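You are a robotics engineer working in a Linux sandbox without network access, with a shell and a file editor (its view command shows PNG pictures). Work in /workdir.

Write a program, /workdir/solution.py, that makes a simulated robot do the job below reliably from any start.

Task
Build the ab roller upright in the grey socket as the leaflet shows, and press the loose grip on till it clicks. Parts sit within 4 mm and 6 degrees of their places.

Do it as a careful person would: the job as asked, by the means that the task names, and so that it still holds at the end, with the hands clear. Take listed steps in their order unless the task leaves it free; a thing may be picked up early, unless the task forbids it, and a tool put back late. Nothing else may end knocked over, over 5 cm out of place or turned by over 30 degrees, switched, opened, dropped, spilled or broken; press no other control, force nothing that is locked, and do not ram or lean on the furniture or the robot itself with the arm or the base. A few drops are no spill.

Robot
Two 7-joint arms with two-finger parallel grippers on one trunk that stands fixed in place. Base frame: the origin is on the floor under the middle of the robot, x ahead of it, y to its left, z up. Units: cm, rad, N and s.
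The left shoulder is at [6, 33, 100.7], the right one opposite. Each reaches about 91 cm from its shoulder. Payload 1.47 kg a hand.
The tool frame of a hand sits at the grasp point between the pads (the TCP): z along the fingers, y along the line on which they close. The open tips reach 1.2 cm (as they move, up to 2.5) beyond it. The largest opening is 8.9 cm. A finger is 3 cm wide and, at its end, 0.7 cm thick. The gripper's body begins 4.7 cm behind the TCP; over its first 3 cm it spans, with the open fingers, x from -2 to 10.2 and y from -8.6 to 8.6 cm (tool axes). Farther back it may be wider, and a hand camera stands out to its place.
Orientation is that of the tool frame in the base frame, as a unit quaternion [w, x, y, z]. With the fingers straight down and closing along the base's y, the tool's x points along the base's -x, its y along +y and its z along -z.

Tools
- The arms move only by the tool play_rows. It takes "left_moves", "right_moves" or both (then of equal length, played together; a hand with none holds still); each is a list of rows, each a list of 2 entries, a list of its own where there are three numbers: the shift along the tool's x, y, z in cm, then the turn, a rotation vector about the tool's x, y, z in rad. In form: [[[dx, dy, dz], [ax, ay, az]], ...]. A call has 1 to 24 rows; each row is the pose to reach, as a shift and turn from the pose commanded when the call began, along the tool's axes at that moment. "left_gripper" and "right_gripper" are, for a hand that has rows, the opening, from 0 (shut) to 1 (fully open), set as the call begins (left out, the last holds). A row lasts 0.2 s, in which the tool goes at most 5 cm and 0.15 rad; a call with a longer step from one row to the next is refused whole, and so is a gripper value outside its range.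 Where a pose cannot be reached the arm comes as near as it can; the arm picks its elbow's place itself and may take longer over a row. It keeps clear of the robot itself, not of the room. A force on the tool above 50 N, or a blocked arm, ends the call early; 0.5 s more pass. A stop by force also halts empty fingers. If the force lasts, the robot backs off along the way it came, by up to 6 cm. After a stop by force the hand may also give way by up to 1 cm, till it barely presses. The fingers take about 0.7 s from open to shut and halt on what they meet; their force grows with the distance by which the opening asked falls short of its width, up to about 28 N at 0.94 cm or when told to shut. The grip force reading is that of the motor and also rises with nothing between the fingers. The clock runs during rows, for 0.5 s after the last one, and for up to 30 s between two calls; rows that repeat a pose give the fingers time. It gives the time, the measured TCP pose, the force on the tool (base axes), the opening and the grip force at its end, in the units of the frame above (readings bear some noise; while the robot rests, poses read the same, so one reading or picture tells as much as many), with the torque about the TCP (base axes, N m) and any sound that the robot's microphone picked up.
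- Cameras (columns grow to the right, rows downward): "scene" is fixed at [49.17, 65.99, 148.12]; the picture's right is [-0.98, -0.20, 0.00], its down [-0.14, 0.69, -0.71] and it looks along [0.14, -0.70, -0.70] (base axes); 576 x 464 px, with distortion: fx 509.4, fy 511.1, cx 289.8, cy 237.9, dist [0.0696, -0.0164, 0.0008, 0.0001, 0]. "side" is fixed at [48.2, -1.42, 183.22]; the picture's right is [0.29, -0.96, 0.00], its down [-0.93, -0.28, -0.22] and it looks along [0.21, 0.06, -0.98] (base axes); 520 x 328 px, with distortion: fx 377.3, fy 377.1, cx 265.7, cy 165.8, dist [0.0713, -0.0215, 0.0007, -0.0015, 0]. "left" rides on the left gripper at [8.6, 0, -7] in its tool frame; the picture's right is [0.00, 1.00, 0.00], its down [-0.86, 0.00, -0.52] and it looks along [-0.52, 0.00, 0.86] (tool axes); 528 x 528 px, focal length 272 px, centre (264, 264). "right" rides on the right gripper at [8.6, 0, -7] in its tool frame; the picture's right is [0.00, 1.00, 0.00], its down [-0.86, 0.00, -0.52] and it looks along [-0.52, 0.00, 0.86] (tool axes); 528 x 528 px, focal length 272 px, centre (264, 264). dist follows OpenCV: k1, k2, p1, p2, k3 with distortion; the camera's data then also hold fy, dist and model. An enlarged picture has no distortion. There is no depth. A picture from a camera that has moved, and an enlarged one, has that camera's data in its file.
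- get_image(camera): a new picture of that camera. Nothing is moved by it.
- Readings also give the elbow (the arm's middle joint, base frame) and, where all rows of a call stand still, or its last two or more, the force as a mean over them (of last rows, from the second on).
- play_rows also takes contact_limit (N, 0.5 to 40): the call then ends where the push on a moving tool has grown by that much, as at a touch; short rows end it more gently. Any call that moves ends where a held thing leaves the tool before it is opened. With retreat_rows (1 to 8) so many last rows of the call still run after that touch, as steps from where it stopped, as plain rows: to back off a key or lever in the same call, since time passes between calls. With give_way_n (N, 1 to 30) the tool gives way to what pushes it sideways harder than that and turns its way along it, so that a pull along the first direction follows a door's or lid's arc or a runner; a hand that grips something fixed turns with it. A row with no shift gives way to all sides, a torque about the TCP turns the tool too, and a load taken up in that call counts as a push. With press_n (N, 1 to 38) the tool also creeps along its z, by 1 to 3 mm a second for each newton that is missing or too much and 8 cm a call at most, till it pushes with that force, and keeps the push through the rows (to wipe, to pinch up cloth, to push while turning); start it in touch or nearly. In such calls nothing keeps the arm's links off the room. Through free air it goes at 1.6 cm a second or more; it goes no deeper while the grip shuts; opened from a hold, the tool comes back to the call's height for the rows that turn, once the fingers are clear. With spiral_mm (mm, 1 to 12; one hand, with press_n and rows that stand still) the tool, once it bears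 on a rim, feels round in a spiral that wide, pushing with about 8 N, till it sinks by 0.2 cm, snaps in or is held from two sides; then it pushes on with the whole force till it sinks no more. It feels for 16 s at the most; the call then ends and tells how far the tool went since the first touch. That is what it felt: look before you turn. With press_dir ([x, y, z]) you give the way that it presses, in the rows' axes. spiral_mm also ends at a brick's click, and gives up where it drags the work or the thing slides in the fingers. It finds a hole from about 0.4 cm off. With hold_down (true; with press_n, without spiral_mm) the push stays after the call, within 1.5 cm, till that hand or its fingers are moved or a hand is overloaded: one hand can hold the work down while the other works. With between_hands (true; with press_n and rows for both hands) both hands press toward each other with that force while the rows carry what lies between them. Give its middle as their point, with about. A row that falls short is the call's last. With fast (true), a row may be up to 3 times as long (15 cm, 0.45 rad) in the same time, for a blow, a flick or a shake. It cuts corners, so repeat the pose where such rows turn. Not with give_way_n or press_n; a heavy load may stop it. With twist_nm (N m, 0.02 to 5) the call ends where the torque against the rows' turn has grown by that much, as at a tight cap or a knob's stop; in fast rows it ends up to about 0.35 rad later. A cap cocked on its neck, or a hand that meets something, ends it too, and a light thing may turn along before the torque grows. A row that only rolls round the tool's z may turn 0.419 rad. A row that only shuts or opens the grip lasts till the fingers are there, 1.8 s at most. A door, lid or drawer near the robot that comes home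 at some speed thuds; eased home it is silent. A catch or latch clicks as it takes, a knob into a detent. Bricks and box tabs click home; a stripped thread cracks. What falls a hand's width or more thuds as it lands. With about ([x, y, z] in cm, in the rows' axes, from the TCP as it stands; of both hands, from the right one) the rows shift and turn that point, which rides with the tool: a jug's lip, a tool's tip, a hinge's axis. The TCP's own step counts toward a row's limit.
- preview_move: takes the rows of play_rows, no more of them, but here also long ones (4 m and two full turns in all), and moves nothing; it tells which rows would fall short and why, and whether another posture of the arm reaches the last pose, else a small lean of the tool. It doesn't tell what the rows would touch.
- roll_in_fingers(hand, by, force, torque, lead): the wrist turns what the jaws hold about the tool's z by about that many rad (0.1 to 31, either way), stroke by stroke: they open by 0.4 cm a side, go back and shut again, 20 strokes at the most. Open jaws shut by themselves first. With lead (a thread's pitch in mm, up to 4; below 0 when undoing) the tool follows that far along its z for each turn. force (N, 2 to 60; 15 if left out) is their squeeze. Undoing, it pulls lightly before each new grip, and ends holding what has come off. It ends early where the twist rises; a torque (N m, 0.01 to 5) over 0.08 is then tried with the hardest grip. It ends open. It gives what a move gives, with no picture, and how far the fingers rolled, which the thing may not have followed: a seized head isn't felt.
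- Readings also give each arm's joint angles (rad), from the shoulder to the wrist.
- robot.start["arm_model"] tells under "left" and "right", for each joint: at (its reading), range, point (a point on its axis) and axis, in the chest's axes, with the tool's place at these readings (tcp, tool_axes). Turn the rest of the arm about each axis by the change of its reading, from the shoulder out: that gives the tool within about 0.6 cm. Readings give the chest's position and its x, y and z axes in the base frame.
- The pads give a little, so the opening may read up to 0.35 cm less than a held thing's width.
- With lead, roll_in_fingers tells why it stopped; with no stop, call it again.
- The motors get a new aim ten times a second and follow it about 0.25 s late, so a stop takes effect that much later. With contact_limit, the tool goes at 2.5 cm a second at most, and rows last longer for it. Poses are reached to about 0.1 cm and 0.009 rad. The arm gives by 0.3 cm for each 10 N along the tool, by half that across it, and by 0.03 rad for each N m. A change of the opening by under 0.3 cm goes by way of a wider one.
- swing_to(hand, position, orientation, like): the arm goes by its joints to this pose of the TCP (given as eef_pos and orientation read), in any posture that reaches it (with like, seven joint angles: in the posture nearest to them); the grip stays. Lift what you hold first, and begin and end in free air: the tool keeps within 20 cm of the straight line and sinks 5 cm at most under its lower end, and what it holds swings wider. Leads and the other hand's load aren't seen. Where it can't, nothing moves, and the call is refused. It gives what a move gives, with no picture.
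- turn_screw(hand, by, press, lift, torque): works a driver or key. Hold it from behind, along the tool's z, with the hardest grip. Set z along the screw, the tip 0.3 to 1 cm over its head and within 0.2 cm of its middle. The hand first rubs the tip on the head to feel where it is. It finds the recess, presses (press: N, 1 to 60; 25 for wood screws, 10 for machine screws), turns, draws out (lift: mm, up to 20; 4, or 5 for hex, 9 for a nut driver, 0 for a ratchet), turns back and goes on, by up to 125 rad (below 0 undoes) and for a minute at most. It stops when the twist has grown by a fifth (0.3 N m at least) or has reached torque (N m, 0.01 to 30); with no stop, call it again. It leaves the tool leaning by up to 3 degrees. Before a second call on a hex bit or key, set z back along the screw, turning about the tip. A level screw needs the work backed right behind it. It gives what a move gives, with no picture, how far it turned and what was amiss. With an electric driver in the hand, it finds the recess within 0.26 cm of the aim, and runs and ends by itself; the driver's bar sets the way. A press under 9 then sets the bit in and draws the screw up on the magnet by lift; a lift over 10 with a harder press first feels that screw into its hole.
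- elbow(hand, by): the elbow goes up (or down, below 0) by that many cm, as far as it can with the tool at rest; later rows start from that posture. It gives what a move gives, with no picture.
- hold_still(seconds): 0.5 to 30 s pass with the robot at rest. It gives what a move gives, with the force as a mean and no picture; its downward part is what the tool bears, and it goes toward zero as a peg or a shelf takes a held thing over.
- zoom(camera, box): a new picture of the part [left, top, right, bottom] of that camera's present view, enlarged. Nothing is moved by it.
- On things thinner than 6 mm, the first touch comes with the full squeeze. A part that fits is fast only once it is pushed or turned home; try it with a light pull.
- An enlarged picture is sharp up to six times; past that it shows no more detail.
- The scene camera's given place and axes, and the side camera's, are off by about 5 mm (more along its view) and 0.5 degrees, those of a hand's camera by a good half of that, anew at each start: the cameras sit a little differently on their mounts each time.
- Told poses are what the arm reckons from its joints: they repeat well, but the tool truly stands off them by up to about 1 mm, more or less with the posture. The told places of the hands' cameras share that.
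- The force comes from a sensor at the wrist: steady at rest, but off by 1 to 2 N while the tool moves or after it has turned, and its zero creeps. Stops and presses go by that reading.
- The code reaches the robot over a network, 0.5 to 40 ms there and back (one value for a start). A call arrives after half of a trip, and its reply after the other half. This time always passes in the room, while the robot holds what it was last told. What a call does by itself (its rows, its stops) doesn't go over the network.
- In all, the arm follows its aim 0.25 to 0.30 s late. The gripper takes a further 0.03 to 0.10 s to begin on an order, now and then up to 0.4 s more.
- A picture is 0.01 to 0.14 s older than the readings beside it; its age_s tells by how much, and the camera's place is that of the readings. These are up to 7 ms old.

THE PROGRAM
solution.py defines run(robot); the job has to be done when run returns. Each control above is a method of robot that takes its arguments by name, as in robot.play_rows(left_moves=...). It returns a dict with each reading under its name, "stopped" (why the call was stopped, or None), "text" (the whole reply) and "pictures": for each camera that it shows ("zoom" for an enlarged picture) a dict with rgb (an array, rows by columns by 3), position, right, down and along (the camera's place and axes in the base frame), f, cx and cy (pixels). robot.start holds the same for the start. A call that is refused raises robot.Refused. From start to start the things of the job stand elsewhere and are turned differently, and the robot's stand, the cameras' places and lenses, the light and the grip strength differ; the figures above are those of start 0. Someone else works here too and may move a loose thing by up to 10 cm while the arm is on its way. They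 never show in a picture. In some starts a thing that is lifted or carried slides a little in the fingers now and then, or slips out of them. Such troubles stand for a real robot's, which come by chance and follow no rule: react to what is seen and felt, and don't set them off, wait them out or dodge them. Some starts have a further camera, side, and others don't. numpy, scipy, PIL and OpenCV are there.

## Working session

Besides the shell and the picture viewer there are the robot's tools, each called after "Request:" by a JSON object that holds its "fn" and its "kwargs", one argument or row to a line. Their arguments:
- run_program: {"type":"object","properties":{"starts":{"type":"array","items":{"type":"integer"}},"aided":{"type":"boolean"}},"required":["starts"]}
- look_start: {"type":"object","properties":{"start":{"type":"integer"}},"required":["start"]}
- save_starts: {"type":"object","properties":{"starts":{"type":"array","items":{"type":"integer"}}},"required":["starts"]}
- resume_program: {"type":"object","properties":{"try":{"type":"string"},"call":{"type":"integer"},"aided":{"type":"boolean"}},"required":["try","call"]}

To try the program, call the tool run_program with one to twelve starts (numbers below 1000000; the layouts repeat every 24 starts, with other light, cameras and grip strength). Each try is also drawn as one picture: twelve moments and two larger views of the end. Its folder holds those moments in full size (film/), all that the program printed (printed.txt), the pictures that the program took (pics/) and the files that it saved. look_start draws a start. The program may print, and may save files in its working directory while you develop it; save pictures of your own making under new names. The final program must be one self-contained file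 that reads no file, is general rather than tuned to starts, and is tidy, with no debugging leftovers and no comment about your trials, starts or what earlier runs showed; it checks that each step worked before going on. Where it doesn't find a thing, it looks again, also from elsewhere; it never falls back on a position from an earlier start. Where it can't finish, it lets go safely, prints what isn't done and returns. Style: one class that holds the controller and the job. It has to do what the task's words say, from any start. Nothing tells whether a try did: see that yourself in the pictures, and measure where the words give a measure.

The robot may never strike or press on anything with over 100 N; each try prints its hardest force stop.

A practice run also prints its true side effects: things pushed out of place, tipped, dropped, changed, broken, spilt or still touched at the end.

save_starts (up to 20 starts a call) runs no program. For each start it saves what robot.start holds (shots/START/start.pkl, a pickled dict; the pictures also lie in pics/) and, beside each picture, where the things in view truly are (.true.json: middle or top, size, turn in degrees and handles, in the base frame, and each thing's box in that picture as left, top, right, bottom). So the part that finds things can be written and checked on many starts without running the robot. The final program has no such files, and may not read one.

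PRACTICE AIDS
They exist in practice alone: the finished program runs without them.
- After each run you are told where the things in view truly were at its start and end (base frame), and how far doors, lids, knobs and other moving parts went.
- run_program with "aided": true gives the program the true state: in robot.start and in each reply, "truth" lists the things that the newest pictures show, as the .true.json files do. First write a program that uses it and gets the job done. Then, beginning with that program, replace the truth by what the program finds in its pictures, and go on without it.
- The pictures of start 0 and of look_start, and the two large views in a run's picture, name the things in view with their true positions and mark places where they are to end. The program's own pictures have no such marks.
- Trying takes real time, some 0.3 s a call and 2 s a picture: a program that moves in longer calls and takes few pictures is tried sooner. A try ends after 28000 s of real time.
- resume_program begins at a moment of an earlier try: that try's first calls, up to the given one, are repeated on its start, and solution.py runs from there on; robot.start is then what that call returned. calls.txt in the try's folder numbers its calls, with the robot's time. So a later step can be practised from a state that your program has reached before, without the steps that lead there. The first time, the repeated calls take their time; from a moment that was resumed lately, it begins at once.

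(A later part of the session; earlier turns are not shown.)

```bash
            for distance, slope in ((17, 0.05), (21, 0.2), (25, 0.35)):
                self.aim_camera(hand, carry(plate, 5 * UP), distance, slope)
                view = self.look(hand)
                socket = fit([view], "socket", next(plates(view), plate), (2, 2, 0.1), 0.001)
                socket = fit([self.look(hand, middle(socket), 4.5)], "socket", socket.pose, (1, 1, 0.1), 0.001, reach=0.4)
                if socket.support > 0.7:
                    break
            else:
                raise RuntimeError("the socket could not be measured")
            self.sockets[hand] = self.fixtures[-1].pose = socket.pose

    def locate(self, kind):
        """Finds a loose part of a kind and measures it from two sides."""
        def sighted():
            return sorted((part for part in self.loose if part.kind == kind),
                          key=lambda part: (part.support < 0.5, norm(middle(part) - self.sockets["left"][:3, 3])))

        places = self.search()
        while True:
            for sighting in sighted():
                part = self.measure(sighting)
                if part:
                    return part
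            view = next(places, None)
            if view is None:
                raise RuntimeError(f"no loose {kind} is to be seen")
            self.note(self.loose_parts(view))

    def measure(self, sighting):
        """Looks closely at a sighted part. Returns it, or None if it is not there."""
        kind, size = sighting.kind, KINDS[sighting.kind].size
        hand = "left" if middle(sighting)[1] > 0 else "right"
        self.go_home(OTHER[hand])
        self.aim_camera(hand, middle(sighting), 19 + size, 0.0)
        first = self.look(hand)
        seen = [part for part in self.loose_parts(first) if part.support > 0.45]
        self.loose = [part for part in self.loose if part is not sighting]
        self.note(seen)
        part = min((part for part in seen if part.kind == kind), default=None,
                   key=lambda part: norm(middle(part) - middle(sighting)))
        if part is None:
            return None
        self.aim_camera(hand, middle(part), 17 + size, 0.4)
        second = self.look(hand, middle(part), size + 2)
        part = fit([first, second], kind, part.pose)
        if part.support < 0.45:
            return None
        if slant(part.pose) < 0.07 and abs(part.pose[2, 3] - TABLE.z) < 0.5:
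            flat = make_pose((*part.pose[:2, 3], TABLE.z), rotation(UP * azimuth(part.pose[:3, 0])))
            part = fit([first, second], kind, flat, (1, 1, 0.001), 0.0001, reach=0.4)
        self.loose = [other for other in self.loose
                      if other.kind != kind or norm(middle(other) - middle(part)) > 1.4 * size] + [part]
        return part

    # ------------------------------------------------------------ planning a grasp

    def seat(self, hand):
        """Where the next part belongs, as this hand measures it."""
        return shifted(self.sockets[hand], UP * sum(KINDS[part.kind].height for part in self.stack))

    def entry(self, hand):
        """The height at which the next part meets the socket's mouth or the axle's tip."""
        return self.sockets[hand][2, 3] + (AXLE_LENGTH if self.stack else KINDS["socket"].height)

    def placing_pose(self, hand, kind, in_tool):
        """The tool's pose with the held part on its seat; wheels with their spokes as in the leaflet."""
        seat = self.seat(hand)
        poses = [turned(seat, UP * spin, seat[:3, 3]) @ inv(in_tool)
                 for spin in np.arange(0, 2 * np.pi - 0.01, SPOKE_PITCH if kind == "wheel" else 0.05)]
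        return min(poses, key=lambda pose: self.skew(hand, pose))

    def skew(self, hand, pose):
        """How far the tool is turned out of the upright plane through its arm."""
        return abs(wrap(azimuth(pose[:3, 1]) + np.pi / 2 - self.bearing(hand, pose[:3, 3])))

    def grasps(self, hand, part):
        """Poses of the tool in the part's frame that hold it well, each with a cost."""
        def grasp(toward, lean, point, pad):
            axes = leaning(toward, lean)
            return make_pose(point - axes @ pad, axes)

        to_part = part.pose[:3, :3].T
        ahead = azimuth(to_part @ heading(self.bearing(hand, middle(part))))
        corner = (-1.5, 0, fingertip(KINDS[part.kind].width))
        if part.kind == "wheel":
            for gap, off, way, lean in product(range(5), (0, -0.1, 0.1), (-1, 1), (0.52, 0.7)):
                spot = (gap + 0.5) * SPOKE_PITCH + off
                toward = spot + way * np.pi / 2
                point = 7.2 * heading(spot) - (2.1 - 2.8 * lean) * heading(toward) + 0.3 * UP
                yield 2 * abs(off) + 4 * lean, grasp(toward, lean, point, corner)
        elif part.kind == "ring":
            for off, lean in product(np.arange(-8, 9) * 0.2, (1.03, 0.9, 0.75, 0.6)):
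                yield -4 * lean, grasp(ahead + off, lean, (lean - 0.75) * heading(ahead + off) + 0.1 * UP, corner)
        elif slant(part.pose) < 0.7:
            for off, lean in product(np.arange(-4, 5) * 0.2, (1.1, 0.9)):
                yield -2 * lean, grasp(ahead + off, lean, (13.2 if part.kind == "axle" else 7.0) * UP, (0, 0, 0.6))
        else:
            spots = (13.2, 15.0) if part.kind == "axle" else (7.0, 5.5)
            for off, lean, spot, depth in product((0, -0.25, 0.25, -0.5, 0.5), (1.15, 1.35), spots, (0.7, 1.1, 1.5)):
                yield (abs(off) + lean + depth + abs(spot - spots[0]) / 3,
                       grasp(azimuth(to_part @ -UP) + off, lean, spot * UP, (0, 0, depth)))

    def plan_grasp(self, part):
        """The hand, the grasp and the opening with which a part can be both taken and built in."""
        options = []
        for hand in SIDE:
            for cost, grasp in self.grasps(hand, part):
                pose = part.pose @ grasp
                cost += max(0, -SIDE[hand] * pose[1, 3]) / 8
                cost += self.skew(hand, pose) * (0.2 if slant(part.pose) > 0.7 else 1)
                if carry(pose, box_corners(hand_boxes(KINDS[part.kind].width)))[:, 2].min() > TABLE.z:
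                    options.append((cost, hand, grasp))
        options.sort(key=lambda option: option[0])
        points, kind = self.obstacles(without=part), KINDS[part.kind]
        for opening, room in ((kind.opening, 0.35), (kind.width + 0.8, 0.1)):
            for _, hand, grasp in options:
                pose = part.pose @ grasp
                if all(self.reaches(hand, shifted(pose, UP * z), opening, points, room) for z in (0, 2.5, 6)):
                    place = self.placing_pose(hand, part.kind, inv(grasp))
                    over = shifted(place, UP * (self.entry(hand) + 3 - self.seat(hand)[2, 3]))
                    if self.reaches(hand, over, kind.width, points, 0):
                        return hand, grasp, opening
        raise RuntimeError(f"the {part.kind} lies where no hand can take it")

    # ------------------------------------------------------------ the steps

    def pick(self, kind):
        """Takes a part of this kind off the table."""
        part = self.locate(kind)
        hand, grasp, opening = self.plan_grasp(part)
        self.go_home(OTHER[hand])
        pose = part.pose @ grasp
        rise = surface(part)[:, 2].max() + 1.5 - carry(pose, box_corners(hand_boxes(opening)[:2]))[:, 2].min()
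        self.travel(hand, shifted(pose, UP * min(rise, 8)), opening)
        view = self.look(hand, middle(part), KINDS[kind].size + 2)
        now = fit([view], kind, part.pose, (1, 1, 0.001), (0.0001, 0.0001, 0.03), reach=0.8)
        if kind == "wheel":
            now = with_spokes(view, now)
        if now.support < 0.4 or norm((now.pose @ grasp - pose)[:3, 3]) > 1.2:
            raise RuntimeError(f"the {kind} is no longer where it was")
        pose = now.pose @ grasp
        if self.move(hand, shifted(pose, UP * (min(rise, 8) - 1)), pose, step=0.45, contact_limit=6):
            if self.tool(hand)[2, 3] > pose[2, 3] + 0.3:
                raise RuntimeError(f"the fingers met something above the {kind}")
            self.move(hand, shifted(self.tool(hand), 0.15 * UP))
        self.set_fingers(hand, 0)
        self.held = Bag(kind=kind, hand=hand, pose=inv(self.tool(hand)) @ now.pose, taken_at=self.tool(hand))
        self.check_hold()
        self.loose = [other for other in self.loose if other is not part]
        self.move(hand, shifted(pose, 5 * UP), step=1.0)
        self.check_hold()

    def check_hold(self):
        held = self.held
        if abs(self.opening(held.hand) - KINDS[held.kind].width) > 0.7:
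            raise RuntimeError(f"the {held.kind} is not in the fingers")

    def see_held(self, watcher=None):
        """Measures how the part sits in the fingers; watcher is the other hand, if it looks on."""
        self.check_hold()
        held, tool = self.held, self.tool(self.held.hand)
        part = Bag(kind=held.kind, pose=tool @ held.pose)
        view = self.look(watcher or held.hand, middle(part), KINDS[held.kind].size + 2)
        if watcher:
            self.anchor(view, watcher)
        pads = tool @ make_pose((0, 0, 1.2))
        best = None
        for swing in (0, -0.2, 0.2, -0.45, 0.45):
            guess = turned(part.pose, tool[:3, 1] * swing, pads[:3, 3])
            loose = held.kind == "wheel"
            seen = fit([view], held.kind, guess, (0.7, 0.2 if loose else 0.03, 0.7),
                       (0.1, 0.3, 0.1) if loose else (0.005, 0.3, 0.005), pads, reach=1.2)
            if best is None or seen.support > best.support:
                best = seen
            if best.support > 0.7:
                break
        if best.support < 0.4:
            raise RuntimeError(f"the {held.kind} cannot be made out in the fingers")
        held.pose = inv(tool) @ best.pose

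    def anchor(self, view, watcher):
        """Shifts the watching camera so that it sees the socket where the working hand measured it."""
        offset = (self.sockets[OTHER[watcher]] - self.sockets[watcher])[:3, 3]
        view.pose = shifted(view.pose, offset)
        view.eye = view.pose[:3, 3]

    def over_seat(self, height, aside=(0, 0, 0)):
        """The tool's pose that holds the part upright over its seat, with its foot at a height."""
        held = self.held
        pose = self.placing_pose(held.hand, held.kind, held.pose)
        return shifted(pose, UP * (height - self.seat(held.hand)[2, 3]) + aside)

    def thread(self):
        """Brings the held part over the axle, or the axle over the socket, and feels it in."""
        held = self.held
        hand, entry = held.hand, self.entry(held.hand)
        watcher = OTHER[hand] if held.kind in ("axle", "grip") else None
        self.travel(hand, self.over_seat(entry + 3))
        if watcher:
            self.aim_camera(watcher, np.r_[self.seat(hand)[:2, 3], entry + 4], 25, 0.95, -0.95 * SIDE[watcher])
        self.see_held(watcher)
        for aside in [np.zeros(3)] * 2 + list(0.35 * heading(np.arange(6) * np.pi / 3)):
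            self.move(hand, self.over_seat(entry + 3, aside), self.over_seat(entry + 0.9, aside), step=1.0)
            self.see_held(watcher)
            self.move(hand, self.over_seat(entry + 0.6, aside))
            stopped = self.move(hand, self.over_seat(entry - 1.6, aside), step=0.15, settle=0, contact_limit=4)
            self.check_hold()
            if not stopped:
                return
            self.move(hand, shifted(self.tool(hand), 2.5 * UP), step=0.6)
        raise RuntimeError(f"the {held.kind} does not go in")

    def foot(self):
        """The height of the held part's lower face."""
        return (self.tool(self.held.hand) @ self.held.pose)[2, 3]

    def lower(self):
        """Slides the threaded part down to its seat."""
        held = self.held
        seat = self.seat(held.hand)[2, 3]
        while self.foot() > seat + 1.0:
            height = max(self.foot() - 6, seat + 0.6)
            if self.move(held.hand, self.over_seat(height), step=0.45, settle=0, contact_limit=8):
                return
        self.move(held.hand, self.over_seat(seat - 0.15), step=0.1, settle=0, contact_limit=3)

    def let_go(self):
        """Opens the fingers and draws the hand back from the part."""
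        held, self.held = self.held, None
        self.set_fingers(held.hand, KINDS[held.kind].opening)
        tool = self.tool(held.hand)
        back = -unit(tool[:3, 2] * (1, 1, 0))
        clear = shifted(tool, UP * (4.0 if held.kind == "wheel" else 0.8))
        self.move(held.hand, clear, shifted(clear, 7 * back + 2 * UP), step=1.0, settle=0)

    def press(self):
        hand = self.held.hand
        for force in (15, 25, 36):
            down = (self.tool(hand)[:3, :3].T @ -UP).tolist()
            self.readings = self.robot.play_rows(**{hand + "_moves": [[[0, 0, 0], [0, 0, 0]]] * 10},
                                                 press_n=force, press_dir=down)
            if "click" in self.readings["text"]:
                break

    def build_in(self, kind):
        self.survey()
        self.pick(kind)
        hand = self.held.hand
        self.thread()
        self.lower()
        if kind == "grip":
            self.press()
        self.let_go()
        self.stack.append(Bag(kind=kind, pose=self.seat(hand)))

    def run(self):
        for hand in SIDE:
            self.go_home(hand)
        for hand in SIDE:
            self.calibrate(hand)
        views = [self.look(hand) for hand in SIDE]
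        self.note([part for view in views for part in self.loose_parts(view)])
        self.find_socket(views)
        self.survey()
        for part in self.loose:
            if part.kind == "axle":
                at = carry(part.pose, 11.05 * UP)
                self.fixtures.append(Bag(kind="rest", pose=make_pose((*at[:2], TABLE.z), rotation(UP * azimuth(part.pose[:3, 2])))))
        for kind in STEPS:
            self.build_in(kind)
        self.survey()


def run(robot):
    RollerBuilder(robot).run()
E
cat > wrap.py <<'E'


# ======================= development wrapper =======================
import pickle, sys, time
np.set_printoptions(precision=2, suppress=True, linewidth=220)
class Spy:
    def __init__(s, robot):
        s.r = robot; s.start = robot.start; s.Refused = robot.Refused; s.n = 0; s.truth = robot.start.get('truth') or []
    def __getattr__(s, name):
        def call(**kw):
            s.n += 1
            f = sys._getframe(1); names = []
            while f and len(names) < 4:
                if f.f_code.co_name not in ('run', 'move', '<listcomp>', '<genexpr>', '<module>', 'w') and not f.f_code.co_name.startswith(('_', 'run_')): names.append(f.f_code.co_name)
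                f = f.f_back
            l = getattr(s.r, name)(**kw)
            if l.get('truth'): s.truth = l['truth']
            h = kw.get('hand') or ('left' if 'left_moves' in kw else 'right')
            if 't' in l:
                extra = {k: v for k, v in l.items() if k not in ('t', 'stopped', 'text', 'pictures', 'truth') and not k.startswith(('left_', 'right_', 'chest')) and 'joints allow' not in k}
                print(f'#{s.n}', l['t'], '<'.join(names[:3]), h[0], l[h + '_eef_pos'], 'F', l[h + '_ft_force'], 'M', l[h + '_moment'], 'w', l[h + '_grip_width'], l[h + '_gripper_force'], 'q', np.round(l[h + '_joint angles'], 1).tolist(), ('STOP ' + l['stopped']) if l['stopped'] else '', ('EXTRA ' + str(extra)) if extra else '')
            return l
        return call
_fit = fit
def _desc(p):
    if p.kind == 'fingers': return f'{inv(p.pose)[:3,3]} sup {p.support:.2f}'
    c = carry(p.pose, UP * (AXLE_LENGTH if p.kind == 'axle' else KINDS[p.kind].height) / 2)
    t = min((t for t in SPY.truth if t['name'].endswith(p.kind)), key=lambda t: norm(c - t['centre']), default=None)
    return f'{c} z {p.pose[:3,2]*57.3} yaw {np.degrees(azimuth(p.pose[:3,0])):.0f} sup {p.support:.2f}' + (f" err {c-t['centre']} tilt {t['tilt']} yaw {t['yaw']}" if t else '')
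def fit(views, kind, pose, *a, **k):
    p = _fit(views, kind, pose, *a, **k)
    who = sys._getframe(1).f_code.co_name
    if who not in ('find_parts', '<listcomp>'):
        print('   fit', who, kind, 'pic', getattr(views[-1], 'n', '-'), _desc(p))
        v = views[-1]
        if hasattr(v, 'n'):
            im = (v.rgb.clip(0, 1) * 255).astype(np.uint8)[..., ::-1].copy()
            pts = carry(p.pose, outline(kind, carry(inv(p.pose), v.eye))[0])
            for u in project(v, pts[visible(v, pts)]): cv2.circle(im, tuple(np.round(u).astype(int).tolist()), 1, (0, 255, 0), -1)
            cv2.putText(im, f'{v.n} {who} {p.support:.2f}', (4, 16), 0, .6, (0, 255, 255), 2)
            cv2.imwrite(f'f{v.n:03d}.jpg', im)
    return p
class Dbg(RollerBuilder):
    def look(s, hand, *a, **k):
        v = super().look(hand, *a, **k); v.n = SPY.n
        META[v.n] = dict(pose=v.pose, f=v.f, centre=v.centre, hands=v.hands, gain=s.cameras[hand].gain, hand=hand, truth=SPY.truth, stack=list(s.stack), fixtures=list(s.fixtures), loose=list(s.loose), sockets=dict(s.sockets),
                         held=s.held and Bag(**vars(s.held)), readings={k: v for k, v in s.readings.items() if k != 'pictures'})
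        return v
    def survey(s):
        v = super().survey()
        print('   survey', '; '.join(f'{p.kind} {middle(p)} {p.support:.2f}' for p in s.loose))
        return v
    def build_in(s, kind):
        print('=====', kind); return super().build_in(kind)
META = {}
def run(robot):
    global SPY
    SPY = Spy(robot)
    try: Dbg(SPY).run()
    finally:
        pickle.dump(META, open('meta.pkl', 'wb'))
        print('cpu', round(time.process_time(), 1)); print(' ' * 1500, 'end')
E
cat > mk.sh <<'E'
#!/bin/bash
cd /workdir/dev; cat main.py wrap.py $1 > ../solution.py; python -m py_compile ../solution.py; rm -rf ../__pycache__
E
chmod +x mk.sh; ./mk.sh
cat > /tmp/d.py <<'E'
import sys,pickle,json,time; sys.path.insert(0,'/workdir/dev')
from main import *
np.set_printoptions(precision=4,suppress=True,linewidth=200)
A=[];E={}
t0=time.time()
for s in range(60):
    d=pickle.load(open(f'/workdir/shots/{s}/start.pkl','rb')); b=RollerBuilder(Bag(start=d))
    for h in SIDE:
        p=d['pictures'][h]; A.append(rotation_vector(make_pose((0,0,0),(b.tool(h)@MOUNT)[:3,:3].T@np.c_[p['right'],p['down'],p['along']])))
        if s>=24: continue
        f=fit([make_view(p,MOUNT,np.ones(3))],'fingers',np.eye(4),.3,.003,MOUNT,.9)
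        v=make_view(p,b.tool(h)@inv(f.pose)@MOUNT,np.ones(3)); v.hands=[(inv(b.tool(h)),hand_boxes(8.9)[:-2])]
        T=json.load(open(f'/workdir/shots/{s}/pics/000_side.true.json'))['things']
        for q in find_parts(v,np.zeros((528,528),bool),True):
            c=carry(q.pose,UP*(AXLE_LENGTH if q.kind=='axle' else KINDS[q.kind].height)/2)
            t=min((t for t in T if t['name'].endswith(q.kind)),key=lambda t:norm(c-t['centre']),default=None)
            if t is None: continue
            e=c-t['centre']
            if norm(e)>2.5: print(s,h,q.kind,c.round(1),e.round(1),round(q.support,2))
            else: E.setdefault(q.kind,[]).append(np.r_[e,q.support,np.degrees(wrap(azimuth(q.pose[:3,0])-np.radians(t['yaw']),SPOKE_PITCH))])
print(np.mean(A,0),np.std(A,0),time.time()-t0)
for k,e in E.items(): print(k,len(e),np.mean(e,0),np.std(e,0))
E
python /tmp/d.py
```

```text
0 left ring [ 58.3 -20.6  72. ] [ 1.6 -2.6 -2.5] 0.97
0 left wheel [60.  57.4 75.1] [-13.7  43.1  -0.4] 0.05
0 right ring [ 58.3 -18.3  72.5] [ 1.6 -0.3 -2. ] 1.0
1 left ring [ 58.8 -32.2  72.4] [ 1.3 -2.  -2.1] 0.71
1 right ring [ 59.2 -31.1  72.6] [ 1.7 -0.9 -1.9] 1.0
2 left ring [ 63.7 -12.5  71.9] [ 2.  -3.3 -2.6] 0.99
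2 left wheel [60.6 55.8 75.7] [-14.7  31.5   0.2] 0.11
2 right ring [ 62.7 -20.3  72.3] [ 1.7 -0.6 -2.2] 1.0
2 right ring [63.4 -9.3 72.3] [ 1.7 -0.1 -2.2] 1.0
3 right ring [ 55.4 -22.8  72.4] [ 1.6 -0.5 -2.1] 1.0
3 right ring [ 55.7 -30.9  72.4] [ 1.5 -0.9 -2.1] 1.0
4 left ring [ 55.3 -23.7  72.4] [ 1.1 -2.2 -2.1] 0.98
4 right ring [ 55.5 -22.   72.4] [ 1.3 -0.5 -2.1] 1.0
4 right ring [ 56.2 -31.9  72.2] [ 1.5 -1.1 -2.3] 1.0
5 right ring [ 63.5 -23.4  72.1] [ 2.1 -0.4 -2.4] 1.0
6 right ring [ 58.3 -20.5  72.1] [ 2.4  3.1 -2.4] 0.73
6 right ring [ 63.  -30.5  73.1] [ 1.9  1.6 -1.4] 0.7
7 left ring [ 60.3 -25.3  71.8] [ 2.  -2.6 -2.7] 0.74
7 right ring [ 55.5 -33.7  72.4] [ 1.7 -0.9 -2.1] 1.0
7 right ring [ 60.  -23.   72.6] [ 1.7 -0.3 -1.9] 1.0
8 left ring [ 62.5 -23.8  72.8] [ 1.5 -2.  -1.7] 0.68
8 right ring [ 61.6 -32.2  72.1] [ 2.  -0.8 -2.4] 1.0
8 right ring [ 62.9 -21.9  72.2] [ 1.9 -0.1 -2.3] 1.0
8 right grip [54.9 16.5 79.2] [ 1.1 58.7  0. ] 0.29
9 left ring [ 55.2 -14.4  72. ] [ 1.3 -2.  -2.5] 1.0
9 right grip [56.5 21.5 79.3] [-7.4 65.9  0.1] 0.38
10 left ring [ 56.6 -23.4  71.5] [ 1.9 -3.  -3. ] 0.95
10 right grip [57.8 24.9 79.3] [-4.5 69.8  0.1] 0.35
11 left wheel [60.8 51.8 75.8] [-12.9  34.2   0.3] 0.05
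11 left wheel [ 70.8 -22.3  76.7] [-1.7  1.9  1.2] 0.82
11 right ring [ 54.  -31.4  72.5] [ 1.1 -0.9 -2. ] 1.0
11 right ring [ 60.2 -19.9  72.1] [ 1.8 -0.3 -2.4] 1.0
12 left ring [ 55.8 -21.1  71.8] [ 1.3 -2.4 -2.7] 0.96
12 right ring [ 59.9 -33.1  72.5] [ 1.4 -0.9 -2. ] 1.0
13 left ring [ 54.5 -22.9  72.3] [ 1.3 -2.5 -2.2] 0.96
13 right ring [ 60.1 -33.8  72.1] [ 1.6 -1.  -2.4] 1.0
14 left ring [ 58.1 -12.4  72.7] [ 0.9 -1.8 -1.8] 0.99
15 right ring [ 54.9 -32.7  72. ] [ 1.6 -1.2 -2.5] 1.0
15 right ring [ 54.8 -22.6  72.2] [ 1.6 -0.5 -2.3] 1.0
15 right grip [ 67.5 -40.2  76.5] [-0.7  0.5 -2.7] 0.56
16 left ring [ 56.4 -16.   72.8] [ 1.3 -1.5 -1.7] 0.9
16 right ring [ 56.4 -14.4  72.3] [ 1.3  0.1 -2.2] 1.0
16 right ring [ 63.6 -19.8  71.9] [ 1.9 -0.2 -2.6] 1.0
16 right axle [55.1 28.9 76.6] [-0.3 14.  -0.9] 0.42
18 right ring [ 57.6 -30.4  72.5] [ 1.4 -0.6 -2. ] 1.0
19 left ring [ 60.8 -22.9  72.5] [ 1.5 -2.6 -2. ] 0.77
19 right ring [ 60.4 -18.3  72.9] [ 1.1  2.  -1.6] 0.71
19 right ring [ 61.4 -26.3  72.4] [ 1.7  2.1 -2.1] 0.88
20 right grip [56.6 22.1 79.2] [-17.7  62.5   0. ] 0.4
21 left ring [ 61.1 -20.3  72.6] [ 1.5 -2.  -1.9] 0.86
22 right ring [ 57.1 -21.8  72.3] [ 1.3 -0.5 -2.2] 1.0
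22 right grip [54.3 19.1 79.3] [-15.7  57.2   0.1] 0.36
23 left ring [ 58.1 -21.6  73. ] [ 1.1 -1.9 -1.5] 0.87
23 right ring [ 63.5 -30.2  72.6] [ 1.6 -0.5 -1.9] 0.97
[-0.0003  0.0001 -0.    ] [0.0009 0.0011 0.0009] 13.492330074310303
wheel 88 [-0.4911  0.1782  0.2118  0.8306 -0.7615] [0.487  0.4182 0.4304 0.0589 2.1711]
axle 36 [ 0.4306  0.315  -0.7156  0.9269 -3.5506] [ 0.2726  0.4232  0.3539  0.0336 18.1729]
ring 27 [ 0.9888 -0.2235 -1.4547  0.9349 -0.0548] [ 0.4523  0.5611  0.6622  0.203  21.2858]
grip 21 [ 0.2531 -0.1161 -0.1134  0.9997  3.6204] [ 0.1568  0.2563  0.0812  0.0013 19.4658]
```

Request:
{"fn": "run_program", "kwargs": {
  "starts": [0],
  "aided": true
}}

```text
start 0: the program crashed; ended at 159 s after 99 calls; force stops 0; side effects: roller ring is still touched; picture: runs/007_start0/film.png
truly, at the start (base frame, cm): roller axle middle [55.4, 19.6, 77.5], turned 2.0 degrees; spacer ring middle [56.7, -18.0, 74.5], turned -51.0 degrees; roller wheel middle [73.7, 14.3, 75.5], turned -157.0 degrees; roller wheel middle [75.7, -24.6, 75.5], turned -41.0 degrees; spacer ring middle [54.3, -25.4, 74.5], turned -73.0 degrees; roller grip middle [54.2, -41.6, 79.2], turned -93.0 degrees; axle rest middle [55.4, 21.6, 75.7], turned -88.0 degrees
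truly, at the end (base frame, cm): roller axle middle [71.0, -6.0, 88.5], turned -27.0 degrees; spacer ring middle [71.2, -6.4, 103.7], turned -45.0 degrees; roller wheel middle [73.7, 14.3, 75.5], turned -157.0 degrees; roller wheel middle [75.7, -24.6, 75.5], turned -41.0 degrees; spacer ring middle [54.3, -25.4, 74.5], turned -73.0 degrees; roller grip middle [54.2, -41.6, 79.2], turned -93.0 degrees; axle rest middle [55.3, 21.6, 75.7], turned -88.0 degrees; leaflet middle [102.5, -1.3, 87.3], turned -99.0 degrees
ar along as the tool got"}
#99 159.5 thread<build_in<build_in r [70.88, -6.62, 105.97] F [-0.2, 0.3, -0.6] M [-0.02, -0.08, -0.05] w 3.74 27.3 q [-0.1, 0.3, 0.5, 1.7, -0.3, 0.4, 0.2]  
cpu 6.0
                                                                                                                                                                                                                                                                                                                                                                                                                                                                                                                                                                                                                                                                                                                                                                                                                                                                                                                                                                                                                                                                                                                                                                                                                                                                                                                                                                                                                                                                                                                                                             end
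Traceback (most recent call last):
  File "solution.py", line 1045, in run
    try: Dbg(SPY).run()
         ~~~~~~~~~~~~^^
  File "solution.py", line 981, in run
    self.build_in(kind)
    ~~~~~~~~~~~~~^^^^^^
  File "solution.py", line 1040, in build_in
    print('=====', kind); return super().build_in(kind)
                                 ~~~~~~~~~~~~~~~~^^^^^^
  File "solution.py", line 960, in build_in
    self.thread()
    ~~~~~~~~~~~^^
  File "solution.py", line 922, in thread
    raise RuntimeError(f"the {held.kind} does not go in")
RuntimeError: the ring does not go in
```

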